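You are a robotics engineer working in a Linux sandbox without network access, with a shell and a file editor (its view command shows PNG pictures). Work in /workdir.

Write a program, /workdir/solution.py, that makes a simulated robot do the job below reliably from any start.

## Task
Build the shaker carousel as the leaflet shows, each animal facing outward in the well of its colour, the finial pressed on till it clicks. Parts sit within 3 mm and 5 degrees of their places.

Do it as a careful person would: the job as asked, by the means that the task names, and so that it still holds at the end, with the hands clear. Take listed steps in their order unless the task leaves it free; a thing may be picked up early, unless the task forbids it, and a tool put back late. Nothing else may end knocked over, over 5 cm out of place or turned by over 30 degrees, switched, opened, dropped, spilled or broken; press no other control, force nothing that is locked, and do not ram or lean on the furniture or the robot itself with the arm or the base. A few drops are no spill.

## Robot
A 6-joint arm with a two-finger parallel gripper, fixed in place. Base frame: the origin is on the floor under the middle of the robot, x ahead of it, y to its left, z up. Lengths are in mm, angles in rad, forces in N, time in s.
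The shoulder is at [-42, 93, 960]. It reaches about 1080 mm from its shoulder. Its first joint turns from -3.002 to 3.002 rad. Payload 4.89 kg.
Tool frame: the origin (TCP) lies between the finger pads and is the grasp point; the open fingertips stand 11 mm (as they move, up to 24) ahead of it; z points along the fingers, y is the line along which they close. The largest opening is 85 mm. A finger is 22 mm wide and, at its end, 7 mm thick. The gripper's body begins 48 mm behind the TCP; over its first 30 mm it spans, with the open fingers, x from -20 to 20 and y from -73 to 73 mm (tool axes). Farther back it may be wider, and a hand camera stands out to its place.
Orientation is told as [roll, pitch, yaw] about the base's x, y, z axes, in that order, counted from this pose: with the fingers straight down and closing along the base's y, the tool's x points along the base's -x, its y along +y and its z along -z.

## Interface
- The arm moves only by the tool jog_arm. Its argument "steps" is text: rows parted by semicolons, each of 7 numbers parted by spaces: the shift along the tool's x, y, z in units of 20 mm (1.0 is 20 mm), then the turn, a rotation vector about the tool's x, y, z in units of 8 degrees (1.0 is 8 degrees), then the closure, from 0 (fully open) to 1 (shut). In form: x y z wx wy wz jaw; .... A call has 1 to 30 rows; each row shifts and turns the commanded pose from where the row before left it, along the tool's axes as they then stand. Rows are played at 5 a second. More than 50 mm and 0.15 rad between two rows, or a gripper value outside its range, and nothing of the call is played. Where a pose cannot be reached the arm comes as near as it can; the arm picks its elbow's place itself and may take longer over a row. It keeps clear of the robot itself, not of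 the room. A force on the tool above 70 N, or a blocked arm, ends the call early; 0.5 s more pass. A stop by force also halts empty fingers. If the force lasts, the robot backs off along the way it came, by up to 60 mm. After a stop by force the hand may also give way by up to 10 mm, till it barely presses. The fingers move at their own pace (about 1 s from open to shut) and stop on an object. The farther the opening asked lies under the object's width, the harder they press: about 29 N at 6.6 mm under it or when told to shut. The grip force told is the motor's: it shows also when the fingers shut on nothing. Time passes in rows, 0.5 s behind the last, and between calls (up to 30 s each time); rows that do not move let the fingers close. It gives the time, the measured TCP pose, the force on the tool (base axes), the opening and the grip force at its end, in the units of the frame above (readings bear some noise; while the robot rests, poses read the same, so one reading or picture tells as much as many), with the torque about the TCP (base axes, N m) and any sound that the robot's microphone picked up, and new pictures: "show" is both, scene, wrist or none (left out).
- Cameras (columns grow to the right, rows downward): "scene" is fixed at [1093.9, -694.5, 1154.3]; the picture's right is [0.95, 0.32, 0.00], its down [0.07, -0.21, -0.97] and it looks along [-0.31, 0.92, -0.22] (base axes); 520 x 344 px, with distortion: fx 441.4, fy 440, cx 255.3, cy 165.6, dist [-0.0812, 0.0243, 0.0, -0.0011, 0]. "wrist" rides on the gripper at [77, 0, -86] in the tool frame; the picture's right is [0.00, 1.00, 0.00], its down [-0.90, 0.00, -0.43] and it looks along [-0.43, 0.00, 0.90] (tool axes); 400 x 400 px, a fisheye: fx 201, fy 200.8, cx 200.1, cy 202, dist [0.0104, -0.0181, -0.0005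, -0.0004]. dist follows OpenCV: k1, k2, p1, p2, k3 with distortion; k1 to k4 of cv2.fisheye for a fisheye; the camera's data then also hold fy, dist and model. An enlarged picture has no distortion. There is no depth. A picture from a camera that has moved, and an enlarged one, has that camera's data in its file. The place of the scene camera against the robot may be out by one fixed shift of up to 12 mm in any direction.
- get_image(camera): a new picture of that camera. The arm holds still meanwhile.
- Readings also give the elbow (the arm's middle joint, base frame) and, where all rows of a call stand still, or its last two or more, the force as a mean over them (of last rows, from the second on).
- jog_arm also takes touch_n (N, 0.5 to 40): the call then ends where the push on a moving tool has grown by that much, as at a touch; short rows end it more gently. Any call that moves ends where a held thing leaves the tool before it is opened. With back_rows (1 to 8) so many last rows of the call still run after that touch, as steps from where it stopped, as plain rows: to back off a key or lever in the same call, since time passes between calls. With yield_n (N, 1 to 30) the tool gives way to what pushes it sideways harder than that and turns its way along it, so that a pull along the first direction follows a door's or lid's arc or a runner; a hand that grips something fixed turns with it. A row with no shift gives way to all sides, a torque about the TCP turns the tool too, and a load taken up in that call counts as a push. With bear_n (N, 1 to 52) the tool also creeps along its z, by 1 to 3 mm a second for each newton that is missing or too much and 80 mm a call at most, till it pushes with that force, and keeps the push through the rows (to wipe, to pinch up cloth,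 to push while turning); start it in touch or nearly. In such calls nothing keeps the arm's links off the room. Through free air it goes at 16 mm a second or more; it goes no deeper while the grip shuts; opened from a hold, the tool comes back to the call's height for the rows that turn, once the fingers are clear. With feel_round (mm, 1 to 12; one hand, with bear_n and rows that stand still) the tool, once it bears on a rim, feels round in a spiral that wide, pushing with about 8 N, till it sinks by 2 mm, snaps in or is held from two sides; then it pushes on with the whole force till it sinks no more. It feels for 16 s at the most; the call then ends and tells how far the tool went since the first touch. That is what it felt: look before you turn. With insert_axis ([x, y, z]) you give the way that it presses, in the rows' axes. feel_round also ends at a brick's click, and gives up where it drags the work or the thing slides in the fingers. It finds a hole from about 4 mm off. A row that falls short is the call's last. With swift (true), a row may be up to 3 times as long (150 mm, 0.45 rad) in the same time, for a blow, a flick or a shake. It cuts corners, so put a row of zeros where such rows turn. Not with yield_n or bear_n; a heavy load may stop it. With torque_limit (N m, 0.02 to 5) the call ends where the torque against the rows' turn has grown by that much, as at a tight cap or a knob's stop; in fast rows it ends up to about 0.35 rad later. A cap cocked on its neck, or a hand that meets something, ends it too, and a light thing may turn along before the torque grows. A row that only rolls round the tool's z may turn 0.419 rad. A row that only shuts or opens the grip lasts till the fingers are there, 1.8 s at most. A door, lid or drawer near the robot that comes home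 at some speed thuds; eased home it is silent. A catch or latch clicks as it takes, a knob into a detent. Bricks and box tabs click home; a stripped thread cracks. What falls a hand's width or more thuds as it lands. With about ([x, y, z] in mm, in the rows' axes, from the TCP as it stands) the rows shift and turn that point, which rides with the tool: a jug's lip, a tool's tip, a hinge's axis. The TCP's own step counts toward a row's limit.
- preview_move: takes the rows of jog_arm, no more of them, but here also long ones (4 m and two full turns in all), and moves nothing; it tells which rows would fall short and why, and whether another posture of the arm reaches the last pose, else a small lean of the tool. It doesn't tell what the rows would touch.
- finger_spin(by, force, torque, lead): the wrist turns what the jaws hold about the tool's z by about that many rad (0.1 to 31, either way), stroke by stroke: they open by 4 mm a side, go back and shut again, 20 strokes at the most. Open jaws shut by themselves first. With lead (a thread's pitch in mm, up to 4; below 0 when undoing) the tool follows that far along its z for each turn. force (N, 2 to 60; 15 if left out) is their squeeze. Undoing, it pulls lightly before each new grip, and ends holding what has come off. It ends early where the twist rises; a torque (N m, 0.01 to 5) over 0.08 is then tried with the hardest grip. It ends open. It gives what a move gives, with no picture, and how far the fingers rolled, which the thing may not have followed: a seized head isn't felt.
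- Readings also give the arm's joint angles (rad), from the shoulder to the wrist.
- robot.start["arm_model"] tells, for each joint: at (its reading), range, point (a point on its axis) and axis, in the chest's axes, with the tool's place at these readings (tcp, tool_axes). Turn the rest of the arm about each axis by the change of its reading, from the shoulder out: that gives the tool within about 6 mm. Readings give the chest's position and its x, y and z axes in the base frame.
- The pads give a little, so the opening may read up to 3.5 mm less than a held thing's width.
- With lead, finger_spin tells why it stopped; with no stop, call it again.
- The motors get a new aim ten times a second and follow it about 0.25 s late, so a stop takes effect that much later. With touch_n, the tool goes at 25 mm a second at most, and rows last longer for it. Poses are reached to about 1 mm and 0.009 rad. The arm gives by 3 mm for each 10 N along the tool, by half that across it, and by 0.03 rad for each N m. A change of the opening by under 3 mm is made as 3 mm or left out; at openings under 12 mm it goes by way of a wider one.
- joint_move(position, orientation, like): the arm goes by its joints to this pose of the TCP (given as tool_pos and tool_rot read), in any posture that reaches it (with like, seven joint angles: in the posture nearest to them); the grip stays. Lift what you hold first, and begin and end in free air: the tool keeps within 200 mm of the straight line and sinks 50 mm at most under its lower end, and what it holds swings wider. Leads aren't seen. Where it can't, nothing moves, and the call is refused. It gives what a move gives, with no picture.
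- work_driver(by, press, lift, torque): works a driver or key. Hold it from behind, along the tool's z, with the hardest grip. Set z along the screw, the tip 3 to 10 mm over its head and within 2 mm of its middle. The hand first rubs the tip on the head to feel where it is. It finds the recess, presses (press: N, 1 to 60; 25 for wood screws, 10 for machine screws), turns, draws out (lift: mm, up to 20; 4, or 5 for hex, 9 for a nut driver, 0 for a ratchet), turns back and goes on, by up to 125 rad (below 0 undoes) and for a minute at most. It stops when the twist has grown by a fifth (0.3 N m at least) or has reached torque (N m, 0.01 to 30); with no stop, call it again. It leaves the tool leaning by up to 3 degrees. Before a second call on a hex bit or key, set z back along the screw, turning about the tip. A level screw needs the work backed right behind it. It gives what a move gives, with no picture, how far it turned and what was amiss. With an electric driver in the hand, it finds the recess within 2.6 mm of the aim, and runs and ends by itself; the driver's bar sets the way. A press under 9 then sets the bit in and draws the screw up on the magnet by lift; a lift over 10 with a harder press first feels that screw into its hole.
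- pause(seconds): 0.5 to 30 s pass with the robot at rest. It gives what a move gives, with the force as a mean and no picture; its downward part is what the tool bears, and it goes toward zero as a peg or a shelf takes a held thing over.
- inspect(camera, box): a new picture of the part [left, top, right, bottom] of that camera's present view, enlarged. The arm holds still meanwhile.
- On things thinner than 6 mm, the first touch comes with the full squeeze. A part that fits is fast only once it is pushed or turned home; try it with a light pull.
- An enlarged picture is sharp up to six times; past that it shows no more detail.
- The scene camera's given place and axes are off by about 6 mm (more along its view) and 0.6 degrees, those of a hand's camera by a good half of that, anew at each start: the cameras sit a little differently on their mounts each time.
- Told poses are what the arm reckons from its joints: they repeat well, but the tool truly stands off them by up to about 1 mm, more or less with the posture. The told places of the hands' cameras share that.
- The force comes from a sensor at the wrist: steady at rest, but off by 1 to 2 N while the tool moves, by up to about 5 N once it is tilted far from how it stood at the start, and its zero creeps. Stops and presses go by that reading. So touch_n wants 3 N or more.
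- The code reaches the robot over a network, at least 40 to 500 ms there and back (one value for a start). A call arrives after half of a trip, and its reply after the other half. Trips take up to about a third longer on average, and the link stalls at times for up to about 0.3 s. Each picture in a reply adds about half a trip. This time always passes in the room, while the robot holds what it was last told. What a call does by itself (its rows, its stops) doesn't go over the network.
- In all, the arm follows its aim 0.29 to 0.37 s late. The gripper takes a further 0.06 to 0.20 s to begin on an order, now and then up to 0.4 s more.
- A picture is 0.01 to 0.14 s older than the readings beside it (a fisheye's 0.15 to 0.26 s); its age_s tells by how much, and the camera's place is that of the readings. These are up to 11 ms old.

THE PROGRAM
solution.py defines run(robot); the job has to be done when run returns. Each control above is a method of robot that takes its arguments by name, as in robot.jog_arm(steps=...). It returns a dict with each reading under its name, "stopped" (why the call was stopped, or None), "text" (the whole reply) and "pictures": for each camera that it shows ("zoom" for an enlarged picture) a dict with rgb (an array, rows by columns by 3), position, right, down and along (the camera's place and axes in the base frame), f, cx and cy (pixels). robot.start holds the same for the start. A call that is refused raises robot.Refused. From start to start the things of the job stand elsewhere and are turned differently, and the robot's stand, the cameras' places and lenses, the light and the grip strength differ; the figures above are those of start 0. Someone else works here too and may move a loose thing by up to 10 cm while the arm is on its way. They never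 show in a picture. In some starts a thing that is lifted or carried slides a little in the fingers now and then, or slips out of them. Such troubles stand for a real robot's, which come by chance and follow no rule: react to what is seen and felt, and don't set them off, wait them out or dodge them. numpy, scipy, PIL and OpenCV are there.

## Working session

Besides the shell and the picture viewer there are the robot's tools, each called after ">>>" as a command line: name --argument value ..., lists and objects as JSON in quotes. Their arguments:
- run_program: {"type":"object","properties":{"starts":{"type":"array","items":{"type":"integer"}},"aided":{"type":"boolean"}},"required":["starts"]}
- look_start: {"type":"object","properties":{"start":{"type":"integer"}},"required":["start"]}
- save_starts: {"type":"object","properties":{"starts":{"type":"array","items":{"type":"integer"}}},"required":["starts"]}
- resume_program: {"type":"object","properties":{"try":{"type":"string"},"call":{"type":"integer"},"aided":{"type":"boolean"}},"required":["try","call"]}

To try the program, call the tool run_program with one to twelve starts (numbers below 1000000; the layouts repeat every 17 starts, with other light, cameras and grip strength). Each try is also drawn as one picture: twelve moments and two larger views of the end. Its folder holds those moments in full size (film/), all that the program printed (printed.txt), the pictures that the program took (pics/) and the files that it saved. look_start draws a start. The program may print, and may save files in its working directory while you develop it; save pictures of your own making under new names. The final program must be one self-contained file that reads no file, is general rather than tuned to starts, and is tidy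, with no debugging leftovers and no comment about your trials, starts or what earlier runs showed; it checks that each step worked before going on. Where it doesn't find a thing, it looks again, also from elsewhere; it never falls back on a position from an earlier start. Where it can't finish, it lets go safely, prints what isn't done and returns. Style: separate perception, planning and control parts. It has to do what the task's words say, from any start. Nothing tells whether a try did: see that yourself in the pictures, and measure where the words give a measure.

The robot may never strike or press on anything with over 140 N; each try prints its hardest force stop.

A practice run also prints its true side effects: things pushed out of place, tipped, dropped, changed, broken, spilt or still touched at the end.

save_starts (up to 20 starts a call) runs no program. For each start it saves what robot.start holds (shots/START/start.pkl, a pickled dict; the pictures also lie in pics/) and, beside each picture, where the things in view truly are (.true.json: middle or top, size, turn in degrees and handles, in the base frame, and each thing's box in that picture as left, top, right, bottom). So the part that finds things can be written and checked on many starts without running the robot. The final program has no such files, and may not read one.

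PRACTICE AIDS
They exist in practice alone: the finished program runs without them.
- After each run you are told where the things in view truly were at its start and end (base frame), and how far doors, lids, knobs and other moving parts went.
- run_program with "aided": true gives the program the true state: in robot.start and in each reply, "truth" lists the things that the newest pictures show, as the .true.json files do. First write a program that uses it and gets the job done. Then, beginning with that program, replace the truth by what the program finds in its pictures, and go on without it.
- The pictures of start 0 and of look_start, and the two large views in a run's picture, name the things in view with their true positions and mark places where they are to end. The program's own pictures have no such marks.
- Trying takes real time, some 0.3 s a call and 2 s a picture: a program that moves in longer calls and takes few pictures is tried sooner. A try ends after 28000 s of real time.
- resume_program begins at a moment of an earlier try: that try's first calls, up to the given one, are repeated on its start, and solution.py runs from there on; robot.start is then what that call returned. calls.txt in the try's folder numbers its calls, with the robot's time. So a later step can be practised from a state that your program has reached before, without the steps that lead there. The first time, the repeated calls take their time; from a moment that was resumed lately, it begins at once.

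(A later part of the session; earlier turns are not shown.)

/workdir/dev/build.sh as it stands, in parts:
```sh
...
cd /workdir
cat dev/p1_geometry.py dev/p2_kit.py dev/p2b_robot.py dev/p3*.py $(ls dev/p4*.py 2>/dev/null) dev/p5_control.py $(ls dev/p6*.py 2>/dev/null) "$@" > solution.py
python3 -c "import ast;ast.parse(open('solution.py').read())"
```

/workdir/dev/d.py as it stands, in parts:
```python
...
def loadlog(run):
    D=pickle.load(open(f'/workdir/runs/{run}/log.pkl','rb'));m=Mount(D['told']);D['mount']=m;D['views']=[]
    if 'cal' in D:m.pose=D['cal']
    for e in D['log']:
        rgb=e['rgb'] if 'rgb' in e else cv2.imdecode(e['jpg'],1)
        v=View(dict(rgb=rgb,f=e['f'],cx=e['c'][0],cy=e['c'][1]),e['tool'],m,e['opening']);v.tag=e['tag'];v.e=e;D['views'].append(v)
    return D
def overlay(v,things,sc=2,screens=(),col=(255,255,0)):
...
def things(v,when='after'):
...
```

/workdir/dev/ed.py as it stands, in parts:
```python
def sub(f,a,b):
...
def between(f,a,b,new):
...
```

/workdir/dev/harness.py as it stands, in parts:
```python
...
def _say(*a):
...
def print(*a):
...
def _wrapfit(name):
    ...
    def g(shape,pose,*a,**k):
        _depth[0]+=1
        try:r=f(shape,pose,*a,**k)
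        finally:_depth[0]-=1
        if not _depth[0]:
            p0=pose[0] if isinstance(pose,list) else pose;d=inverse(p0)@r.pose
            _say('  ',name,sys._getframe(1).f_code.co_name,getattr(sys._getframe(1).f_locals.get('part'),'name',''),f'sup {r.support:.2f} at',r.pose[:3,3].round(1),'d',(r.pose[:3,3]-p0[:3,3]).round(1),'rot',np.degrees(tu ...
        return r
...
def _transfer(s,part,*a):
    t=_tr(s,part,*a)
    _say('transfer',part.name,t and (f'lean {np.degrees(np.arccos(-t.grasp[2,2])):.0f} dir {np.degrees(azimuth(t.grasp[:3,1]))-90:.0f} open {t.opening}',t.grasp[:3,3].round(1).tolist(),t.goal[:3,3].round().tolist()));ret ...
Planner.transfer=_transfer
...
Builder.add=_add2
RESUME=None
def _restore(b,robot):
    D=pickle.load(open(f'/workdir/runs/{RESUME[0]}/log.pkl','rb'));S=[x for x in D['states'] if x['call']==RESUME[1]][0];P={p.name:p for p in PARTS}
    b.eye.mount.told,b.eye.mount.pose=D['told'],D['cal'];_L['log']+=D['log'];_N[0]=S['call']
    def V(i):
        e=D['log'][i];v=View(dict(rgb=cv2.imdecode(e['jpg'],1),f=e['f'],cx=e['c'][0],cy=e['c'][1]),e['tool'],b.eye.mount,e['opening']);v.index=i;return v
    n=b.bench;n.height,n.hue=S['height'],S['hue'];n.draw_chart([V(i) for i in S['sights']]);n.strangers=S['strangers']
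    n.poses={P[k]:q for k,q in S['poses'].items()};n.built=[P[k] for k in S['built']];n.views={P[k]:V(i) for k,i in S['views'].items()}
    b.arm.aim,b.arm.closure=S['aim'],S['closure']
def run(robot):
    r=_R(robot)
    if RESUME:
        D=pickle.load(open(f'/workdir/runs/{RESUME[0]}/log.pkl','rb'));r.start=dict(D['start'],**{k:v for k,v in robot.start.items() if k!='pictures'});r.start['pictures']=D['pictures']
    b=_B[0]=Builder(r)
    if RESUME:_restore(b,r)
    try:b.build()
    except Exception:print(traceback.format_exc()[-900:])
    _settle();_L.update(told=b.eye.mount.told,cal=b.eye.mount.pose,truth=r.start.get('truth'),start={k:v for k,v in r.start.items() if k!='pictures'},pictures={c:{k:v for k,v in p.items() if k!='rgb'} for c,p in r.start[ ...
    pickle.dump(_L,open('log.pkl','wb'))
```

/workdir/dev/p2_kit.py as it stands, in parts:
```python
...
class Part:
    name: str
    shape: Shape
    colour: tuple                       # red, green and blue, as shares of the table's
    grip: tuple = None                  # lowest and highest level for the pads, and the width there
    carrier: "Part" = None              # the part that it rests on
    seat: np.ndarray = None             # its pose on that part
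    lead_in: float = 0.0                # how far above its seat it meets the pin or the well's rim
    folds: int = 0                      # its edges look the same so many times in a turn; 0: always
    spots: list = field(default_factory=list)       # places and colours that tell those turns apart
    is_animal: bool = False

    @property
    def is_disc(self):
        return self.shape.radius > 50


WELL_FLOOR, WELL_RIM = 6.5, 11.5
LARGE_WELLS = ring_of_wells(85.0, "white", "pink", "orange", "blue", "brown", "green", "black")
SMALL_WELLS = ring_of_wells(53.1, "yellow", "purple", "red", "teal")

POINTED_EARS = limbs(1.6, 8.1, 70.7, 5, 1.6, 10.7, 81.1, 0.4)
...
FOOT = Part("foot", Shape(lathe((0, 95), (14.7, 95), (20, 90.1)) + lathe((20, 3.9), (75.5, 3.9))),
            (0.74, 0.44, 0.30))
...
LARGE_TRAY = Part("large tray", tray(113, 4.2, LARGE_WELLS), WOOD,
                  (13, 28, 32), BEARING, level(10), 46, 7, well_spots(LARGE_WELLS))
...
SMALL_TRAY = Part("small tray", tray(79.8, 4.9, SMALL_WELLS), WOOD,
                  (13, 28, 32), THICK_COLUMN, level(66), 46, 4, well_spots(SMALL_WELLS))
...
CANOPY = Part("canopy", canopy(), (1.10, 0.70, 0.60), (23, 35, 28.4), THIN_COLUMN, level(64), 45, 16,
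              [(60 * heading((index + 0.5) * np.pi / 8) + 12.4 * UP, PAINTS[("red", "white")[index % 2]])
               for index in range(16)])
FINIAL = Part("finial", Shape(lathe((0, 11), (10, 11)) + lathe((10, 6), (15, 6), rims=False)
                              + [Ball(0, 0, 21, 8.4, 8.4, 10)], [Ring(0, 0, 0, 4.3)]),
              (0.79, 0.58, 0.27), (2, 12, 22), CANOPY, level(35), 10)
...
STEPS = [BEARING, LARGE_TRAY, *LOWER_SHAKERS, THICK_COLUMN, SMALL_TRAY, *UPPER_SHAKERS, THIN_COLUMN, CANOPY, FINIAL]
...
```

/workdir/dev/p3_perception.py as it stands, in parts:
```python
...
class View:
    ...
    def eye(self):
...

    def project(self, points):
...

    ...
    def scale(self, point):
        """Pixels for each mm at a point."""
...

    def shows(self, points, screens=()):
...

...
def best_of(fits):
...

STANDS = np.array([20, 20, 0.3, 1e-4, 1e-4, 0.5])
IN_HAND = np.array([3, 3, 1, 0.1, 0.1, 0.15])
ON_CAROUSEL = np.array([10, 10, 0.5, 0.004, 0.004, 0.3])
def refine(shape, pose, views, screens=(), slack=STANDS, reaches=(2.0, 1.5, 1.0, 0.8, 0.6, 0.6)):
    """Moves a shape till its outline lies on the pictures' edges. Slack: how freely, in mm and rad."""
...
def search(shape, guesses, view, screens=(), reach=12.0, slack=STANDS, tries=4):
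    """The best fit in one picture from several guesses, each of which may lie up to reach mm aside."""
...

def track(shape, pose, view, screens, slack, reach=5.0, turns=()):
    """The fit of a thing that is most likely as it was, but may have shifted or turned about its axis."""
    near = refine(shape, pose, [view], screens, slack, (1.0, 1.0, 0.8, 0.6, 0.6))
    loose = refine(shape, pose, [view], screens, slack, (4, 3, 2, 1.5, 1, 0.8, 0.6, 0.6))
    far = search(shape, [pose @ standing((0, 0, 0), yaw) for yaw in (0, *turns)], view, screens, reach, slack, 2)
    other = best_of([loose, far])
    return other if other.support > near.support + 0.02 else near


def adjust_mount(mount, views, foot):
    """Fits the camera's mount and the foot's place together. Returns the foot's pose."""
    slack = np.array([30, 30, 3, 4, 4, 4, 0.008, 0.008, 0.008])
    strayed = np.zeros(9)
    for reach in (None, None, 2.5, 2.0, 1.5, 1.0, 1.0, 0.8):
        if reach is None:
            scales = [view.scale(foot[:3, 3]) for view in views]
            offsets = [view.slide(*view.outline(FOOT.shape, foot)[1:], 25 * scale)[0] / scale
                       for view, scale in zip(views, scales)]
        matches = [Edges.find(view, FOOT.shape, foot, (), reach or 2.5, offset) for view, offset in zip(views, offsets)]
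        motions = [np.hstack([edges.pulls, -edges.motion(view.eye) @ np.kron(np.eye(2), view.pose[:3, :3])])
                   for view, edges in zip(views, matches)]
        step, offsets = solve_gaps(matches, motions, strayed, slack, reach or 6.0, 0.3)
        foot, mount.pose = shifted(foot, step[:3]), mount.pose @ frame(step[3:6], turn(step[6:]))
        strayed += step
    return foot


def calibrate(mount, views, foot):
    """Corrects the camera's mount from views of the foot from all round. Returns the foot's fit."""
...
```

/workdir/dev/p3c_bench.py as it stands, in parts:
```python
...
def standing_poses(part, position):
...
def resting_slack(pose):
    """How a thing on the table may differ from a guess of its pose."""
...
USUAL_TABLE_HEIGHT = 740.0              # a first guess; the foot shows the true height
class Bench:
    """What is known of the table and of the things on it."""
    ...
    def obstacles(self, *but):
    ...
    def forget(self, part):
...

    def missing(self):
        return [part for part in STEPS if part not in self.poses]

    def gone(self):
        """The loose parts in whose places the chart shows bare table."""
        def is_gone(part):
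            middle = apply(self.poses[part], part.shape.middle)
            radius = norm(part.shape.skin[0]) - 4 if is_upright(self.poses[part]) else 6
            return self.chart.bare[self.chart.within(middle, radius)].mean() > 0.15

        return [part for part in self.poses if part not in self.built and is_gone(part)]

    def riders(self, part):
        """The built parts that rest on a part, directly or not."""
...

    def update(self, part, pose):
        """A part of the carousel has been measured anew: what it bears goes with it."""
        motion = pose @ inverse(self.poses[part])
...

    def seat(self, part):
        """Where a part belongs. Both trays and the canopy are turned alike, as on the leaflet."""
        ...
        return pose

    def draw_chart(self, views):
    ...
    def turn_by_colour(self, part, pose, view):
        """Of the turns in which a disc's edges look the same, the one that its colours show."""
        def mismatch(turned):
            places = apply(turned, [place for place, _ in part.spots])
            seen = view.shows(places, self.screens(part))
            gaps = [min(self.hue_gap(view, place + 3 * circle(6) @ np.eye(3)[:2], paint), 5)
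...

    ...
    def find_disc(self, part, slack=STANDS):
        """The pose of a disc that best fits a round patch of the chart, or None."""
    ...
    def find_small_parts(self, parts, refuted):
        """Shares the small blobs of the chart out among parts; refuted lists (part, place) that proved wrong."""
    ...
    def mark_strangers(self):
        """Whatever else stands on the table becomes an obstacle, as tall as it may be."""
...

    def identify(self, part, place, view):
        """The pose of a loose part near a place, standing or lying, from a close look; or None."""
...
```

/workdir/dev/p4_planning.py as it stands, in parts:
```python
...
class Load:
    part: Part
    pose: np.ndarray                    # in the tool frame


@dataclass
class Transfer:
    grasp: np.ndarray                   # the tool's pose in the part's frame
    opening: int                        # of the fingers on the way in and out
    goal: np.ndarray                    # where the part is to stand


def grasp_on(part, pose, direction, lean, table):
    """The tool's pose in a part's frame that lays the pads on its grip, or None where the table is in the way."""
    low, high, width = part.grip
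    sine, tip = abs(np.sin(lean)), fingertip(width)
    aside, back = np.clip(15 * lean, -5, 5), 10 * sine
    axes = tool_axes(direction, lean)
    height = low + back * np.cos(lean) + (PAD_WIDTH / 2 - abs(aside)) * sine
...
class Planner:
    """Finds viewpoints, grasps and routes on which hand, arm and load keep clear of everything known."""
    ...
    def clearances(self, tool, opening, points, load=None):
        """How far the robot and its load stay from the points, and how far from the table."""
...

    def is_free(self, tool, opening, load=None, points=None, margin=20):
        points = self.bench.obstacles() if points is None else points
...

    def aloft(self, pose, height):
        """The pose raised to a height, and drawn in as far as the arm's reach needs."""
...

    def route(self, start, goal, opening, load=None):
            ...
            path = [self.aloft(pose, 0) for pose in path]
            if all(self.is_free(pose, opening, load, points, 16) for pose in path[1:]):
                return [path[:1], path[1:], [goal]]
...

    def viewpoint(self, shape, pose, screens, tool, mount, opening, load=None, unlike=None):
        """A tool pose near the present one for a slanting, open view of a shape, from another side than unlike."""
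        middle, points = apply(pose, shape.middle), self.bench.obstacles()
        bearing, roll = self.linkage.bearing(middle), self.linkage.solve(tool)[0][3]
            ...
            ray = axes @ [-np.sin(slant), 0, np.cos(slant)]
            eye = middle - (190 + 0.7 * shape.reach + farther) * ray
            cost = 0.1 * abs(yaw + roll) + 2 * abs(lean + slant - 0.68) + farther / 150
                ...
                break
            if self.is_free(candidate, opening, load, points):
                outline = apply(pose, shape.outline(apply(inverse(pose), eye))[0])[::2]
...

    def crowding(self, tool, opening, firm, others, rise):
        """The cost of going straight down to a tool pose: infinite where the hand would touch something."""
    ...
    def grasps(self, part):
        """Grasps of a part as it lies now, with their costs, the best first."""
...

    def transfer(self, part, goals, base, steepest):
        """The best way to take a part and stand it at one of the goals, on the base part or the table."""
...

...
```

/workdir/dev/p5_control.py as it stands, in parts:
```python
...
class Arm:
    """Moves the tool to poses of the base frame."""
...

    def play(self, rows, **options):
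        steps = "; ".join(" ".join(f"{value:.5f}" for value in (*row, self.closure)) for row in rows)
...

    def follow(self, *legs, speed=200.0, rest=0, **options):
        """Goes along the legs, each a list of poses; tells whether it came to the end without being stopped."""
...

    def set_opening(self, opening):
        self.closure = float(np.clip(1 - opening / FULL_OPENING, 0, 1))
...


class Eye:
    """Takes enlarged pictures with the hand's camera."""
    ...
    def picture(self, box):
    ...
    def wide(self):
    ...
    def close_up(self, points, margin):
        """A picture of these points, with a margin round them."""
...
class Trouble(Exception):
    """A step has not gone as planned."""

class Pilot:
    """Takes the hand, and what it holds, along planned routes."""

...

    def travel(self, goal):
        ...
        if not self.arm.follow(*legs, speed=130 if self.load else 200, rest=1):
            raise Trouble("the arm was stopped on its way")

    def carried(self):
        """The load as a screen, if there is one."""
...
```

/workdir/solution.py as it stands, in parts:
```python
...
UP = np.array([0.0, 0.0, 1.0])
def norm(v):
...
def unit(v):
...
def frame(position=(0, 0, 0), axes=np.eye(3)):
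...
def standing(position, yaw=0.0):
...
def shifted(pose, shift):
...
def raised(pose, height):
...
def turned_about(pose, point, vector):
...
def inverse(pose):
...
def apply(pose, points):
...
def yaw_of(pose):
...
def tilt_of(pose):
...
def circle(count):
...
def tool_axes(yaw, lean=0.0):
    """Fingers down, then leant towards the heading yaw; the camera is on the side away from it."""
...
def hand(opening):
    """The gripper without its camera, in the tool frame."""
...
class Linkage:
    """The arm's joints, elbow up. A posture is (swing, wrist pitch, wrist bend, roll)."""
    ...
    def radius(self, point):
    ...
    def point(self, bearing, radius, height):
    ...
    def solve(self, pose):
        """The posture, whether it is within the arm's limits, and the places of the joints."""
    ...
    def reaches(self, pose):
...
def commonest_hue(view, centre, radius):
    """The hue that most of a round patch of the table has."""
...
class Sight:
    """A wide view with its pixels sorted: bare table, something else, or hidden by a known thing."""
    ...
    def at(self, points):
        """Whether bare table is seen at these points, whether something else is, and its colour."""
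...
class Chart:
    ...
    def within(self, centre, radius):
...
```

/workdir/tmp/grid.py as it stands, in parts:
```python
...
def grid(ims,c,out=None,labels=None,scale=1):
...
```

```bash
cd /workdir/dev; python3 - <<'E'
from ed import *
# kit
sub('p2_kit.py','''        return self.shape.radius > 50
''','''        return self.shape.radius > 50

    @property
    def storey(self):
        """The height of its underside in the finished carousel."""
        return self.carrier.storey + self.seat[2, 3] if self.carrier else 0.0
''')
# perception
between('p3_perception.py','def track(','def adjust_mount','''def track(shape, likely, others, view, screens, slack):
    """The fit of a thing that probably has one of the likely poses, but may be off them or near one of the others."""
    near = best_of(refine(shape, pose, [view], screens, slack, (1.0, 1.0, 0.8, 0.6, 0.6)) for pose in likely)
    loose = [refine(shape, pose, [view], screens, slack, (4, 3, 2, 1.5, 1, 0.8, 0.6, 0.6)) for pose in likely]
    far = best_of([*loose, search(shape, [*likely, *others], view, screens, 5, slack, 2 + len(others) // 8)])
    return far if far.support > near.support + 0.02 else near


def spun(pose, *angles):
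    return [pose @ standing((0, 0, 0), angle) for angle in angles]


''')
between('p3c_bench.py','    def update(','    def seat(','''    def stances(self, part):
        """How a part of the stack may stand: level or, as the small tray may under a one-sided load, tipped."""
        upright = standing(self.poses[FOOT][:3, 3] + part.storey * UP, yaw_of(self.poses[part]))
        load = sum((rider.seat[:3, 3] for rider in self.built if rider.carrier is part), np.zeros(3))
        axis = np.cross(UP, upright[:3, :3] @ load)
        if part is SMALL_TRAY and norm(axis) > 30:
            return [upright, turned_about(upright, apply(upright, -17 * UP), 0.06 * unit(axis))]
        return [upright]

    def update(self, part, pose):
        """A part of the stack has been measured anew: its axis is the carousel's, and what it bears goes with it."""
        if tilt_of(pose) < 0.03:
            shift = (pose[:3, 3] - self.poses[FOOT][:3, 3]) * [1, 1, 0]
            self.poses.update({other: shifted(self.poses[other], shift) for other in self.built})
        motion = pose @ inverse(self.poses[part])
        for other in [part, *self.riders(part)]:
            self.poses[other] = motion @ self.poses[other]

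''')
sub('p3c_bench.py','''    def missing(self):''','''    def loose(self):
        return [part for part in self.poses if part not in self.built]

    def missing(self):''')
sub('p3c_bench.py','return [part for part in self.poses if part not in self.built and is_gone(part)]','return list(filter(is_gone, self.loose()))')
sub('p3c_bench.py','seen = view.shows(places, self.screens(part))','seen = view.shows(places, self.screens(part, *self.riders(part)))')
sub('p3c_bench.py','    def identify(','''    def shows_intruder(self, view, place):
        """Whether a picture shows something on the table, close to a place, that is not on record."""
        cells = self.chart.within(place, 95) & ndimage.binary_erosion(self.chart.table, iterations=8)
        places = self.chart.places[cells]
        unknown = Sight(view, self.hue, self.height, self.screens()).at(places)[1] > 0
        if len(self.strangers):
            unknown &= cKDTree(unit(self.strangers - view.eye)).query(unit(places - view.eye))[0] > 0.06
        cells[cells] = unknown
        return ndimage.binary_erosion(cells, iterations=6).any()

    def identify(''')
# planning
sub('p4_planning.py','''    opening: int                        # of the fingers on the way in and out
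    goal: np.ndarray                    # where the part is to stand
''','''    opening: int                        # of the fingers on the way in and out


@dataclass
class Target:
    """Where a part may be stood: poses, each with a cost."""
    goals: list
    base: Part = None                   # what it will stand on, if not the table
    steepest: float = 1.6               # how far the hand may lean then
''')
sub('p4_planning.py','''    LEANS =''','''    CRUISE = 125.0                      # over the table: above any loose part, even one that has been moved
    LEANS =''')
between('p4_planning.py','    def is_free','    def aloft','''    def is_free(self, tool, opening, points, load=None):
        """Whether the robot may travel through this pose."""
        if not self.linkage.reaches(tool):
            return False
        gap, height = self.clearances(tool, opening, points, load)
        return gap > 18 and height > self.CRUISE

''')
sub('p4_planning.py','self.is_free(pose, opening, load, points, 16)','self.is_free(pose, opening, points, load)')
sub('p4_planning.py','self.is_free(candidate, opening, load, points)','self.is_free(candidate, opening, points, load)')
sub('p4_planning.py','def viewpoint(self, shape, pose, screens, tool, mount, opening, load=None, unlike=None):','def viewpoint(self, part, margin, tool, mount, opening, load=None, unlike=None):')
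sub('p4_planning.py','''view of a shape, from another side than unlike."""
''','''view of a part, from another side than unlike."""
        shape, pose, screens = part.shape, self.bench.poses[part], self.bench.screens(part)
''')
sub('p4_planning.py','(190 + 0.7 * shape.reach + farther)','(190 + 0.7 * (shape.reach + margin) + farther)')
between('p4_planning.py','    def transfer(',None,'''    def surroundings(self, part, base):
        """Points that the hand may come very close to, and points that it keeps clear of."""
        firm = [other for other in self.bench.poses if other is base or other.is_disc and other is not part]
        return self.bench.points(firm), self.bench.obstacles(part, *firm)

    def best_goal(self, part, transfer, target, roll, limit=np.inf):
        """The best of a target's goals for a grasp and the wrist's present roll, with its cost, if below the limit."""
        options, best = [], None
        for cost, goal in target.goals:
            posture, possible, _ = self.linkage.solve(goal @ transfer.grasp)
            if possible and abs(posture[3]) < 2.9:
                options.append((cost + 0.1 * abs(posture[3] - roll), goal))
        around = self.surroundings(part, target.base) if options else None
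        for cost, goal in sorted(options, key=lambda entry: entry[0]):
            if cost >= limit:
                break
            cost += self.crowding(goal @ transfer.grasp, transfer.opening, *around, part.lead_in + 30)
            if cost < limit:
                best, limit = goal, cost
        return best, limit

    def transfer(self, part, target):
        """The best way to take a part so that it can be stood at the target, or None."""
        pose, best, best_cost = self.bench.poses[part], None, np.inf
        around = self.surroundings(None, part)
        for cost, grasp in self.grasps(part):
            if cost >= best_cost:
                break
            if -grasp[2, 2] < np.cos(target.steepest):
                continue
            extra, opening = min((self.crowding(pose @ grasp, opening, *around, 60) + extra, opening)
                                 for opening, extra in ((round(part.grip[2] + 16), 0), (round(part.grip[2] + 9), 1)))
            if cost + extra < best_cost:
                transfer, roll = Transfer(grasp, opening), self.linkage.solve(pose @ grasp)[0][3]
                goal, rest = self.best_goal(part, transfer, target, roll, best_cost - cost - extra)
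                if goal is not None:
                    best, best_cost = transfer, cost + extra + rest
        return best

    def seat_of(self, part):
        turns = 1 if part.is_animal or part is SMALL_TRAY else 8 if part is CANOPY else 16
        goals = [(0, pose) for pose in spun(self.bench.seat(part), *np.arange(turns) * 2 * np.pi / turns)]
        return Target(goals, part.carrier, 0.55 if part.is_animal else 1.6 if part is FINIAL else 1.05)

    def parking_for(self, part, near):
        """Free places on the table, well within reach and away from the carousel, close to a point."""
        bench, chart = self.bench, self.bench.chart
        inland = ndimage.distance_transform_edt(chart.table) * chart.CELL > part.shape.radius + 30
        places = chart.places[::10, ::10][inland[::10, ::10]]
        room = np.minimum(cKDTree(bench.obstacles(part)[:, :2]).query(places[:, :2])[0],
                          norm((places - bench.poses[FOOT][:3, 3])[:, :2]) - LARGE_TRAY.shape.radius) - part.shape.radius
        radii = self.linkage.radius(places)
        costs = norm((places - near)[:, :2]) / 200 + np.maximum(70 - room, 0) / 15
        good = np.flatnonzero((room > 18) & (radii > 480) & (radii < 880))
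        return Target([(costs[index], standing(places[index], yaw))
                       for index in good[np.argsort(costs[good])][:60:3] for yaw in np.arange(12) * np.pi / 6])

    def in_the_way(self, part):
        """The loose parts that stand where a part has to come down to its seat."""
        def intrudes(other):
            points = apply(inverse(self.bench.seat(part)), self.bench.points([other]))
            return np.any((norm(points[:, :2]) < part.shape.radius + 7) & (points[:, 2] > -7))

        return [other for other in self.bench.loose() if other is not part and intrudes(other)]

    def neighbours(self, part):
        """The small loose parts round a part, the nearest first."""
        distances = {other: norm(self.bench.poses[other][:3, 3] - self.bench.poses[part][:3, 3])
                     for other in self.bench.loose() if other is not part and not other.is_disc}
        return sorted((other for other in distances if distances[other] < 200), key=distances.get)
''')
E
cat > p6a_scout.py <<'E'


# ======================================================================================================
# The job: looking about
# ======================================================================================================

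class Scout:
    """Moves the camera about and keeps the record of the bench up to date."""

    SURVEY_HEIGHT = 340.0
    SEEN = 0.3                          # the least support of an outline that counts as seen
    # Round the foot: the hand's yaw and lean, the camera's distance, and the slant of its sight in the hand.
    CALIBRATION_VIEWS = [(2.4, -0.1, 330, 0.45), (1.4, 0.45, 270, 0.35), (0, 0.5, 260, 0.35), (0, -0.3, 380, 0.45),
                         (0, 0, 250, 0.15), (-1.5, 0.45, 270, 0.35), (-2.6, -0.1, 330, 0.45)]

    def __init__(self, pilot, eye, scene):
        self.pilot, self.eye, self.arm = pilot, eye, pilot.arm
        self.planner, self.bench, self.linkage = pilot.planner, pilot.planner.bench, pilot.planner.linkage
        place, along = np.array(scene["position"]), np.array(scene["along"])
        self.bearing = self.linkage.bearing(place + along * (self.bench.height + 90 - place[2]) / along[2])
        self.is_fresh = False           # whether the table was charted since the last part was put in

    def sweep(self):
        """Wide views along the table, both ways from where the scene camera looks, as far as the table goes."""
        bench, views = self.bench, []
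        for way, first in ((1, 0), (-1, 1)):
            for index in range(first, 9):
                bearing = self.bearing + 0.2 * way * index
                place = self.linkage.point(bearing, (690, 820)[index % 2], bench.height)
                tool = frame(place + self.SURVEY_HEIGHT * UP, tool_axes(bearing - np.pi / 2))
                if not self.planner.is_free(tool, round(self.arm.opening), bench.obstacles()):
                    continue
                self.pilot.travel(tool)
                views.append(self.eye.wide())
                if bench.hue is None:
                    bench.hue = commonest_hue(views[0], place, 250)
                if index > 2 and Sight(views[-1], bench.hue, bench.height, []).labels[..., 0].mean() < 0.2:
                    break
        return views

    def begin(self):
        """Finds the foot, calibrates the camera on it, and finds the other parts."""
        bench = self.bench
        bench.forget(FOOT)
        self.arm.follow([self.planner.aloft(self.arm.aim, bench.height + self.SURVEY_HEIGHT)])
        views = self.sweep()
        bench.draw_chart(views)
        foot = bench.find_disc(FOOT, STANDS + [0, 0, 4, 0, 0, 0])
        if foot is None:
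            raise Trouble("the foot is not to be seen")
        bench.poses[FOOT] = foot
        bench.mark_strangers()
        fit = calibrate(self.eye.mount, self.circle_round(foot), foot)
        if fit.support < 0.4:
            self.eye.mount.pose = self.eye.mount.told
            raise Trouble("the views of the foot do not agree")
        bench.poses[FOOT], bench.built, bench.height = fit.pose, [FOOT], fit.pose[2, 3]
        self.take_stock(views)

    def circle_round(self, foot):
        middle, points, views = apply(foot, 20 * UP), self.bench.obstacles(), []
        for yaw, lean, distance, slant in self.CALIBRATION_VIEWS:
            axes = tool_axes(self.linkage.bearing(middle) + yaw, lean)
            back = axes @ [np.sin(slant), 0, -np.cos(slant)]
            choices = (frame(middle + (distance + farther) * back - axes @ self.eye.mount.told[:3, 3], axes)
                       for farther in (0, 30, 60, -30, -60))
            tool = next((tool for tool in choices if self.planner.is_free(tool, round(self.arm.opening), points)), None)
            if tool is not None:
                self.pilot.travel(tool)
                views.append(self.eye.close_up(apply(foot, FOOT.shape.skin), 15))
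        return views

    def take_stock(self, views):
        """Draws the chart anew and finds every loose part whose place is not known."""
        bench, refuted = self.bench, []
        bench.draw_chart(views)
        for part in bench.gone():
            bench.forget(part)
        for _ in range(3):
            for part in bench.missing():
                pose = bench.find_disc(part) if part.is_disc else None
                if pose is not None:
                    bench.poses[part] = pose
            places = bench.find_small_parts([part for part in bench.missing() if not part.is_disc], refuted)
            bench.poses.update({part: standing(place) for part, place in places.items()})
            bench.mark_strangers()
            unseen = [part for part in bench.loose() if part not in bench.views]
            for part in sorted(unseen, key=lambda part: self.linkage.bearing(bench.poses[part][:3, 3])):
                if not self.identify(part):
                    refuted.append((part, bench.poses.pop(part)[:3, 3]))
        bench.mark_strangers()
        self.is_fresh = True

    def look_at(self, part, margin, unlike=None):
        """Goes to where a part is seen well, and takes its picture."""
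        tool = self.planner.viewpoint(part, margin, self.arm.aim, self.eye.mount.pose, round(self.arm.opening),
                                      self.pilot.load, unlike)
        if tool is None:
            raise Trouble(f"the {part.name} cannot be looked at")
        self.pilot.travel(tool)
        return self.eye.close_up(self.bench.points([part]), margin)

    def identify(self, part):
        """Takes a close look at a loose part whose place is known roughly; if need be, from a second side."""
        bench, view = self.bench, None
        for margin in (22, 60):
            view = self.look_at(part, margin, view and view.eye)
            pose = bench.identify(part, bench.poses[part][:3, 3], view)
            if pose is not None:
                bench.poses[part], bench.views[part] = pose, view
                return True
        return False

    def confirm(self, part):
        """From above a loose part: is it still there, and nothing new beside it? Sharpens its pose."""
        bench, pose = self.bench, self.bench.poses[part]
        middle = apply(pose, part.shape.middle)
        view = self.eye.close_up(bench.points([part]), 12 if part.is_disc else 55)
        screens, slack = bench.screens(part), resting_slack(pose)
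        fit = track(part.shape, [pose], [], view, screens, slack)
        moved = norm(apply(fit.pose, part.shape.middle) - middle)
        if fit.support < self.SEEN or moved > 6:
            bench.forget(part)
            raise Trouble(f"the {part.name} is no longer where it was")
        if moved < 3 and part in bench.views:
            both = refine(part.shape, fit.pose, [view, bench.views[part]], screens, slack, (1.5, 1, 0.8, 0.6, 0.6))
            fit = both if both.support > self.SEEN else fit
        bench.poses[part] = fit.pose
        if not self.is_fresh and bench.shows_intruder(view, middle):
            raise Unrecorded(f"something has come close to the {part.name}")

    def measure_load(self, view):
        """How the held part sits in the fingers: it may have slid down, or swung about the pads."""
        load = self.pilot.load
        pose, pads = view.tool @ load.pose, apply(view.tool, 10 * UP)
        fit = track(load.part.shape, [pose], [], view, (), IN_HAND)
        if fit.support < 0.85 * load.support:
            slid = [raised(turned_about(pose, pads, swing * view.tool[:3, 1]), -drop)
                    for swing, drop in product(np.linspace(-0.45, 0.45, 7), (0, 4, 8, 13))]
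            fit = best_of([fit, search(load.part.shape, slid, view, (), 5, IN_HAND * [1, 1, 2, 1, 1, 1], 8)])
        if fit.support < self.SEEN:
            raise Trouble(f"the {load.part.name} does not sit right in the fingers")
        load.pose, load.support = inverse(view.tool) @ fit.pose, fit.support

    def measure_built(self, part, view):
        """Measures a part of the stack anew; tells whether it was seen."""
        bench, stances = self.bench, self.bench.stances(part)
        turned = spun(stances[-1], -0.25, -0.12, 0.12, 0.25) if part.folds else []
        fit = track(part.shape, stances, turned, view, bench.screens(part) + self.pilot.carried(), ON_CAROUSEL)
        if fit.support > self.SEEN:
            bench.update(part, fit.pose)
        return fit.support > self.SEEN

    def find_carousel(self):
        """Finds the carousel within a hand's length of where it was, and how its trays are turned now."""
        bench = self.bench
        parts = [tray for tray in (LARGE_TRAY, SMALL_TRAY) if tray in bench.built] or [FOOT]
        for part, spread in zip(parts, (120, 0)):
            steps, view = np.arange(-spread, spread + 1, 40), None
            for _ in range(4):
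                view = self.look_at(part, 20 + spread, view and view.eye)
                guesses = [pose for x, y in product(steps, steps) if np.hypot(x, y) <= spread
                           for pose in standing_poses(part, bench.stances(part)[0][:3, 3] + [x, y, 0])]
                fit = search(part.shape, guesses, view, self.pilot.carried(), 26, tries=6)
                if fit.support > self.SEEN + 0.05:
                    bench.update(part, bench.turn_by_colour(part, fit.pose, view))
                    break
            else:
                raise Trouble(f"the {part.name} is not to be seen")

    def sits_right(self, part, view):
        """Whether a built part is seen in its seat and, for an animal, facing outward."""
        bench = self.bench
        seat = bench.seat(part)
        likely = spun(seat, yaw_of(inverse(seat) @ bench.poses[part]))
        fit = track(part.shape, likely, [], view, bench.screens(part), ON_CAROUSEL)
        off = inverse(seat) @ fit.pose
        if fit.support > self.SEEN:
            bench.poses[part] = fit.pose
        return (fit.support > self.SEEN and norm(off[:2, 3]) < 2.8 and abs(off[2, 3]) < 2.8
                and not (part.is_animal and abs(yaw_of(off)) > np.radians(3.3)))
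E
cat > p6b_builder.py <<'E'


# ======================================================================================================
# The job: building
# ======================================================================================================

class Builder:
    """Takes the parts one after another and puts them in their places."""

    PATIENCE = 8                        # setbacks in a row after which the job is given up

    def __init__(self, robot):
        self.bench, self.arm = Bench(USUAL_TABLE_HEIGHT), Arm(robot)
        self.planner = Planner(Linkage(robot.start), self.bench)
        self.pilot, self.eye = Pilot(self.arm, self.planner), Eye(robot, self.arm)
        self.scout = Scout(self.pilot, self.eye, robot.start["pictures"]["scene"])

    def headroom(self, tool, top):
        """How far the hand must rise from a pose to be clear above a height."""
        return top + 15 - apply(tool, hand(round(self.arm.opening)).skin)[:, 2].min()

    def pick(self, part, transfer):
        arm, bench = self.arm, self.bench
        arm.set_opening(transfer.opening)
        tool, top = bench.poses[part] @ transfer.grasp, bench.points([part])[:, 2].max()
        lookout = raised(tool, self.headroom(tool, max(top, bench.height + 100)))
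        self.pilot.travel(self.planner.aloft(lookout, 0))
        self.scout.confirm(part)
        tool = bench.poses[part] @ transfer.grasp
        if not (arm.follow([raised(tool, self.headroom(tool, top))], speed=100)
                and arm.follow([tool], speed=25, touch_n=6)):
            bench.forget(part)
            raise Trouble(f"the fingers met something at the {part.name}")
        arm.set_opening(0)
        load = Load(part, inverse(arm.pose) @ bench.poses[part], transfer.opening)
        bench.forget(part)
        if abs(arm.opening + 1.5 - part.grip[2]) > 10:
            raise Trouble(f"the fingers did not close on the {part.name}")
        self.pilot.load = load
        if not arm.follow([raised(arm.aim, 30)], speed=50, rest=1):
            raise Trouble(f"the {part.name} did not come along")
        self.scout.measure_load(self.eye.close_up(apply(arm.pose @ load.pose, part.shape.skin), 10))

    def goal_for_load(self, target):
        load = self.pilot.load
        roll = self.planner.linkage.solve(self.arm.aim)[0][3]
        goal, _ = self.planner.best_goal(load.part, Transfer(inverse(load.pose), load.opening), target, roll)
        if goal is None:
            raise Trouble(f"the {load.part.name} cannot be put there as it is held")
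        return goal

    def line_up(self):
        """Brings the load just over its seat and measures both. Returns the tool's pose for seating it, or
        None if the carousel is not as it was."""
        arm, bench, load, part = self.arm, self.bench, self.pilot.load, self.pilot.load.part
        guide = FOOT if part is LARGE_TRAY else part.carrier
        if self.planner.in_the_way(part):
            raise Trouble(f"something is in the way of the {part.name}")
        twist = inverse(bench.seat(part)) @ self.goal_for_load(self.planner.seat_of(part))
        if part.is_disc and not self.scout.measure_built(guide, self.scout.look_at(guide, 15)):
            return None
        self.pilot.travel(raised(bench.seat(part) @ twist @ inverse(load.pose), part.lead_in + self.HOVER))
        around = apply(bench.seat(part), (95 if guide is FOOT else 50) * circle(12) @ np.eye(3)[:2])
        view = self.eye.close_up(np.vstack([apply(arm.pose @ load.pose, part.shape.skin), around]), 8)
        self.scout.measure_load(view)
        if not part.is_disc and not self.scout.measure_built(guide, view):
            return None
        return bench.seat(part) @ twist @ inverse(load.pose)

    HOVER = 18.0

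    def insert(self, seated):
        """Lowers the load onto its pin or into its well, feeling for it if it catches."""
        arm, part = self.arm, self.pilot.load.part

        def height():
            return arm.pose[2, 3] - seated[2, 3]

        def lower(*stages):
            return all(arm.follow([raised(arm.aim, seated[2, 3] + level - arm.aim[2, 3])], speed=speed, touch_n=3.5)
                       for level, speed in stages if seated[2, 3] + level < arm.aim[2, 3])

        arm.follow([raised(seated, max(height(), part.lead_in + 10))], [raised(seated, part.lead_in + 4)],
                   speed=25, touch_n=5)
        home = -0.5 if part.is_animal else -2.5
        if not lower((max(part.lead_in - 4, home), 5), (3, 15), (home, 5)) and height() > 2.5:
            self.pilot.check_load()
            arm.feel_for_hole()
            lower((3, 15), (home, 5))
        self.pilot.check_load()
        if part is FINIAL:
            arm.follow([raised(arm.aim, -16)], speed=5, touch_n=35)
        elif height() > 3.5:
            arm.follow([raised(arm.aim, part.lead_in + self.HOVER - height())], speed=25)
            raise Trouble(f"the {part.name} does not go in")

    def let_go(self):
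        """Opens the fingers and rises clear of the part."""
        arm, bench, load = self.arm, self.bench, self.pilot.load
        bench.poses[load.part], self.pilot.load = arm.pose @ load.pose, None
        arm.set_opening(load.opening)
        rise = self.headroom(arm.aim, bench.points([load.part])[:, 2].max())
        arm.follow([raised(arm.aim, rise)], speed=60, rest=1)

    def check(self, part):
        """Counts a part as built if it is seen to sit right, from above or else from the side."""
        bench = self.bench
        bench.built.append(part)
        for aside in (False, True):
            view = self.scout.look_at(part, 30) if aside else self.eye.close_up(bench.points([part]), 30)
            if part.is_animal:
                self.scout.measure_built(part.carrier, view)
            if self.scout.sits_right(part, view):
                return
        bench.built.remove(part)
        raise Trouble(f"the {part.name} does not sit right")

    def set_down(self):
        """Stands the load on a free place of the table."""
        arm, load = self.arm, self.pilot.load
        goal = self.goal_for_load(self.planner.parking_for(load.part, arm.pose[:3, 3]))
        self.pilot.travel(raised(goal @ inverse(load.pose), 40))
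        try:
            self.scout.measure_load(self.eye.close_up(apply(arm.pose @ load.pose, load.part.shape.skin), 10))
        except Trouble as trouble:
            print(f"Setting it down as it is: {trouble}.")
        tool = goal @ inverse(load.pose)
        if arm.follow([raised(tool, 25)], [raised(tool, 5)], speed=25, touch_n=4):
            arm.follow([raised(tool, -6)], speed=6, touch_n=4)
        self.pilot.check_load()
        self.let_go()
        self.bench.poses[load.part] = goal
        if not self.scout.identify(load.part):
            self.bench.forget(load.part)

    def move_aside(self, parts):
        """Stands the first of these parts that can be taken on a free place."""
        for part in parts:
            transfer = self.planner.transfer(part, self.planner.parking_for(part, self.bench.poses[part][:3, 3]))
            if transfer:
                self.pick(part, transfer)
                return self.set_down()
        raise Trouble(f"the {parts[0].name} cannot be taken")

    def add(self, part):
        """Puts a part in its place, or does what that needs first."""
        planner = self.planner
        if planner.in_the_way(part):
            return self.move_aside(planner.in_the_way(part))
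        transfer = planner.transfer(part, planner.seat_of(part))
        if transfer is None:
            return self.move_aside([part, *planner.neighbours(part)])
        self.pick(part, transfer)
        seated = self.line_up()
        if seated is None:
            self.scout.find_carousel()
            seated = self.line_up()
        if seated is None:
            raise Trouble(f"the seat of the {part.name} is not to be seen")
        self.insert(seated)
        self.let_go()
        self.check(part)
        self.scout.is_fresh = False

    def free_hand(self):
        """After a setback: stands what is held on the table, or opens the fingers and rises."""
        if self.pilot.load and self.arm.is_holding:
            return self.set_down()
        self.pilot.load = None
        self.arm.set_opening(max(self.arm.opening + 12 * self.arm.is_holding, 40))
        self.arm.follow([raised(self.arm.aim, max(self.headroom(self.arm.aim, self.bench.height + 110), 0))], speed=80)

    def next_part(self):
        return next((part for part in STEPS if part not in self.bench.built), None)

    def build(self):
        bench, setbacks, trouble = self.bench, 0, None
        while self.next_part() and setbacks < self.PATIENCE:
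            part = self.next_part()
            try:
                if trouble:
                    self.free_hand()
                if not bench.built:
                    self.scout.begin()
                elif bench.missing() or isinstance(trouble, Unrecorded):
                    self.scout.take_stock(self.scout.sweep())
                if part not in bench.poses:
                    raise Trouble(f"the {part.name} is not to be seen")
                trouble = None
                self.add(part)
            except Trouble as error:
                trouble = error
                print(f"Setback: {trouble}.")
            setbacks = 0 if part in bench.built else setbacks + 1


def run(robot):
    Builder(robot).build()
E
python3 - <<'E'
from ed import *
sub('p4_planning.py','''    pose: np.ndarray                    # in the tool frame
''','''    pose: np.ndarray                    # in the tool frame
    opening: int                        # of the fingers when they let it go
    support: float = 0.5                # how well its outline fitted when it was last measured
''')
sub('p5_control.py','''    def play(''','''    @property
    def is_holding(self):
        return self.closure == 1 and self.opening > 5

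    def play(''')
sub('p5_control.py','''    def set_opening(''','''    def feel_for_hole(self):
        """Bears straight down and feels round till what is held sinks in."""
        self.play(np.zeros((10, 6)), bear_n=8, feel_round=4, insert_axis=(-self.aim[2, :3]).tolist())
        self.aim = self.pose

    def set_opening(''')
sub('p5_control.py','''class Pilot:''','''class Unrecorded(Trouble):
    """Something is on the table that is not on record."""


class Pilot:''')
sub('p5_control.py','''            raise Trouble("the arm was stopped on its way")
''','''            self.check_load()
            raise Unrecorded("the arm was stopped on its way")

    def check_load(self):
        if self.load and (not self.arm.is_holding or "left" in (self.arm.reading["stopped"] or "")):
            part, self.load = self.load.part, None
            raise Trouble(f"the {part.name} has slipped out of the fingers")
''')
sub('harness.py',",t.goal[:3,3].round().tolist()));return t","));return t")
sub('harness.py',"p0=pose[0] if isinstance(pose,list) else pose;","p0=min(pose,key=lambda q:norm((q-r.pose)[:3].ravel()*np.tile([30,30,30,1],3))) if isinstance(pose,list) else pose;")
sub('harness.py',"    except Exception:print(traceback.format_exc()[-900:])","    except Exception:print(traceback.format_exc()[-500:])")
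sub('harness.py',"RESUME=None","""_sr=Scout.sits_right
def _sr2(s,part,view):
    r=_sr(s,part,view);off=inverse(s.bench.seat(part))@s.bench.poses[part]
    _say('  CHECK',part.name,r,off[:3,3].round(1),np.degrees([tilt_of(off),yaw_of(off)]).round(1));return r
Scout.sits_right=_sr2
RESUME=None""")
E
cd ..; dev/build.sh dev/harness.py; cat > dev/res <<'E'
#!/bin/bash
# res run part [nth] : build solution.py for resuming a try at the start of a part; prints the call number
cd /workdir; r=$(basename $(ls -d runs/$1*|head -1)); c=$(grep "=== add $2" runs/$r/log.txt | sed -n "${3:-1}p" | sed 's/^\[ *\([0-9]*\).*/\1/')
dev/build.sh dev/harness.py $4; python3 - <<P
import pickle,base64,zlib
D=pickle.load(open('runs/$r/log.pkl','rb'));S=[x for x in D['states'] if x['call']==$c][0];keep=set(S['sights'])|set(S['views'].values())
D['states']=[S];D['log']=[e if i in keep else dict(e,jpg=None,before=None,after=None,truth=None) for i,e in enumerate(D['log']) if e['call']<=$c]
s=open('solution.py').read().replace('RESUME=None',"RESUME=('$r',$c);_BLOB="+repr(base64.b64encode(pickle.dumps(D)).decode()));open('solution.py','w').write(s)
P
echo $r $c
E
chmod +x dev/res; cd dev; python3 - <<'E'
from ed import *
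s=open('harness.py').read().replace("pickle.load(open(f'/workdir/runs/{RESUME[0]}/log.pkl','rb'))","pickle.loads(base64.b64decode(_BLOB))");open('harness.py','w').write(s)
sub('d.py',"rgb=e['rgb'] if 'rgb' in e else cv2.imdecode(e['jpg'],1)","rgb=e['rgb'] if 'rgb' in e else np.zeros((400,400,3),np.uint8) if e['jpg'] is None else cv2.imdecode(e['jpg'],1)")
E
cd ..; dev/res 012_start3 canopy; ls -la solution.py
```

```text
012_start3 339
-rw-r--r-- 1 agent agent 2180321 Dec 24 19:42 solution.py
```

>>> resume_program --try "012_start3" --call 339 --aided true

```text
start 3: the program ran to its end; ended at 858 s after 34 calls; force stops 0; side effects: none; picture: runs/013_start3/film.png
truly, at the start (base frame, mm): carousel foot middle [364.0, 619.0, 778.0], turned -52.0 degrees; brass bearing middle [443.0, 814.0, 745.0], turned 57.0 degrees; large tray middle [249.0, 862.0, 754.0], turned -51.0 degrees; hen shaker middle [439.0, 381.0, 771.0], turned 111.0 degrees; pig shaker middle [787.0, 403.0, 761.0], turned -153.0 degrees; fox shaker middle [644.0, 259.0, 778.0], turned 116.0 degrees; rabbit shaker middle [261.0, 510.0, 776.0], turned -24.0 degrees; bear shaker middle [371.0, 418.0, 775.0], turned -156.0 degrees; owl shaker middle [468.0, 494.0, 774.0], turned 34.0 degrees; cat shaker middle [589.0, 461.0, 778.0], turned -81.0 degrees; thick column middle [-21.0, 903.0, 796.0], turned -42.0 degrees; small tray middle [653.0, 586.0, 754.0], turned -50.0 degrees; hen shaker middle [627.0, 159.0, 771.0], turned -124.0 degrees; owl shaker middle [517.0, 411.0, 774.0], turned 18.0 degrees; dog shaker middle [769.0, 310.0, 778.0], turned -10.0 degrees; bear shaker middle [565.0, 207.0, 775.0], turned -39.0 degrees
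truly, at the end (base frame, mm): carousel foot middle [363.0, 619.0, 778.0], turned -52.0 degrees; large tray middle [364.0, 619.0, 784.0], turned -67.0 degrees; hen shaker middle [286.0, 586.0, 807.0], turned -67.0 degrees; pig shaker middle [342.0, 537.0, 797.0], turned -16.0 degrees; fox shaker middle [414.0, 549.0, 814.0], turned 35.0 degrees; rabbit shaker middle [449.0, 614.0, 812.0], turned 86.0 degrees; bear shaker middle [421.0, 682.0, 811.0], turned 140.0 degrees; owl shaker middle [350.0, 703.0, 810.0], turned -170.0 degrees; cat shaker middle [290.0, 659.0, 814.0], turned -118.0 degrees; thick column middle [363.0, 619.0, 854.0], turned -87.0 degrees; small tray middle [363.0, 619.0, 878.0], turned -68.0 degrees; hen shaker middle [313.0, 600.0, 901.0], turned -68.0 degrees; owl shaker middle [383.0, 570.0, 904.0], turned 22.0 degrees; dog shaker middle [411.0, 638.0, 908.0], turned 115.0 degrees; bear shaker middle [342.0, 668.0, 905.0], turned -157.0 degrees; thin column middle [363.0, 619.0, 946.0], turned -33.0 degrees
Setback: the finial cannot be taken.
Setback: the finial cannot be taken.
Setback: the finial cannot be taken.
Setback: the finial cannot be taken.
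Setback: the finial cannot be taken.
Setback: the finial cannot be taken.
Setback: the finial cannot be taken.
Setback: the finial cannot be taken.
```

```bash
cd /workdir; ls runs | tail -2; dev/lg 013 . 70
```

```text
012_start3
013_start3
[339 p101] === add canopy
[339 p101] transfer canopy ('lean 20 dir 0 open 44', [-2.3, 0.0, 49.2])
[342 p102] confirm canopy sup 0.62 at [895.9 509.5 739.4] d [-0.1 0.1 -0.1] rot [ 0. 0. -0.]
[342 p102] confirm canopy sup 0.61 at [896. 509.4 739.4] d [ 0.1 -0.1 -0. ] rot [ 0. 0. -0.]
[344 p102] jog_arm 6 touch_n=6 [892.5, 509.0, 786.1] F [0.4, 0.4, 2.6] w 44.4 
[347 p103] measure_load sup 0.54 at [896.6 510.2 769.4] d [-0.1 0.8 0.5] rot [ 0. -0.1 0.2]
[350 p104] measure_built thin column sup 0.60 at [361.7 618.8 891.7] d [-1. 0.4 0.2] rot [ 0.1 0. -0. ]
[352 p105] measure_load sup 0.54 at [ 361.8 618.8 1018.7] d [-0. -0. -0.] rot [-0.1 0. 0. ]
[353 p105] jog_arm 5 touch_n=5 [360.5, 615.5, 1050.6] F [-0.4, 0.3, 1.0] w 27.8 
[354 p105] jog_arm 9 touch_n=3.5 [360.6, 615.7, 1044.0] F [0.1, 0.1, 0.9] w 27.8 
[355 p105] jog_arm 13 touch_n=3.5 [359.9, 615.5, 1006.1] F [-0.1, 0.5, 1.0] w 27.8 
[356 p105] jog_arm 6 touch_n=3.5 [360.4, 615.7, 1002.5] F [0.0, -0.3, 2.2] w 27.8 stopped in row 6: TOUCH (line)
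[359 p106] sits_right canopy sup 0.56 at [362. 619.2 955.6] d [ 0.3 0.5 -0. ] rot [-0. 0. 0.1]
[359 p106] CHECK canopy True [-0.5 -0.3 -0.1] [ 0. -135.1]
[359 p106] === add finial
[359 p106] transfer finial None
[359 p106] transfer finial None
[359 p106] TROUBLE the finial cannot be taken
[359 p106] PRINT Setback: the finial cannot be taken.
[361 p106] === add finial
[361 p106] transfer finial None
[361 p106] transfer finial None
[361 p106] TROUBLE the finial cannot be taken
[361 p106] PRINT Setback: the finial cannot be taken.
[363 p106] === add finial
[363 p106] transfer finial None
[363 p106] transfer finial None
[363 p106] TROUBLE the finial cannot be taken
[363 p106] PRINT Setback: the finial cannot be taken.
[365 p106] === add finial
[365 p106] transfer finial None
[365 p106] transfer finial None
[365 p106] TROUBLE the finial cannot be taken
[365 p106] PRINT Setback: the finial cannot be taken.
[367 p106] === add finial
[367 p106] transfer finial None
[367 p106] transfer finial None
[367 p106] TROUBLE the finial cannot be taken
[367 p106] PRINT Setback: the finial cannot be taken.
[369 p106] === add finial
[369 p106] transfer finial None
[369 p106] transfer finial None
[369 p106] TROUBLE the finial cannot be taken
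[369 p106] PRINT Setback: the finial cannot be taken.
[371 p106] === add finial
[371 p106] transfer finial None
[371 p106] transfer finial None
[371 p106] TROUBLE the finial cannot be taken
[371 p106] PRINT Setback: the finial cannot be taken.
[373 p106] === add finial
[373 p106] transfer finial None
[373 p106] transfer finial None
[373 p106] TROUBLE the finial cannot be taken
[373 p106] PRINT Setback: the finial cannot be taken.
```

```bash
cd /workdir; cat > tmp/e2.py <<'E'
import sys;sys.path.insert(0,'/workdir/dev')
from d import *
ims=[]
for r in ('011','012_start0','012_start3','012_start10'):
    D=load(r)
    for i,v in enumerate(D['views']):
        if v.tag.endswith('finial'):
            T=things(v);p=T[FINIAL];c=v.project(apply(p,FINIAL.shape.middle));print(r,i,p[:3,3],np.degrees(tilt_of(p)),v.scale(p[:3,3]))
            x,y=(c-75).astype(int)
            ims+=[cv2.resize(v.rgb[y:y+150,x:x+150],None,fx=3,fy=3,interpolation=cv2.INTER_CUBIC),overlay(v,[(FINIAL.shape,p)],3)[3*y:3*y+450,3*x:3*x+450]]
    S=D['states'][0]['poses'];K=Linkage(D['start']);print('canopy radius',K.radius(S['canopy'][:3,3]),'foot',K.radius(S['foot'][:3,3]))
grid(ims[::2]+ims[1::2],len(ims)//2,'tmp/a.png')
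E
python3 tmp/e2.py
```

```text
011 31 [230.78 776.7  754.22] 99.7644369207607 4.873436275481745
canopy radius 987.1757548271576 foot 811.664100722675
012_start0 31 [231.51 778.99 752.19] 103.39206554891946 5.319529321883669
canopy radius 1065.0400301620302 foot 811.7104334591419
012_start3 35 [-57.71 844.35 750.92] 103.12670704886396 5.348306988120627
canopy radius 978.7923110004842 foot 688.7050750808852
012_start10 31 [400.3  588.09 751.94] 103.25999773331009 5.33550195721647
canopy radius 1053.0914785337445 foot 728.3164496084125
```

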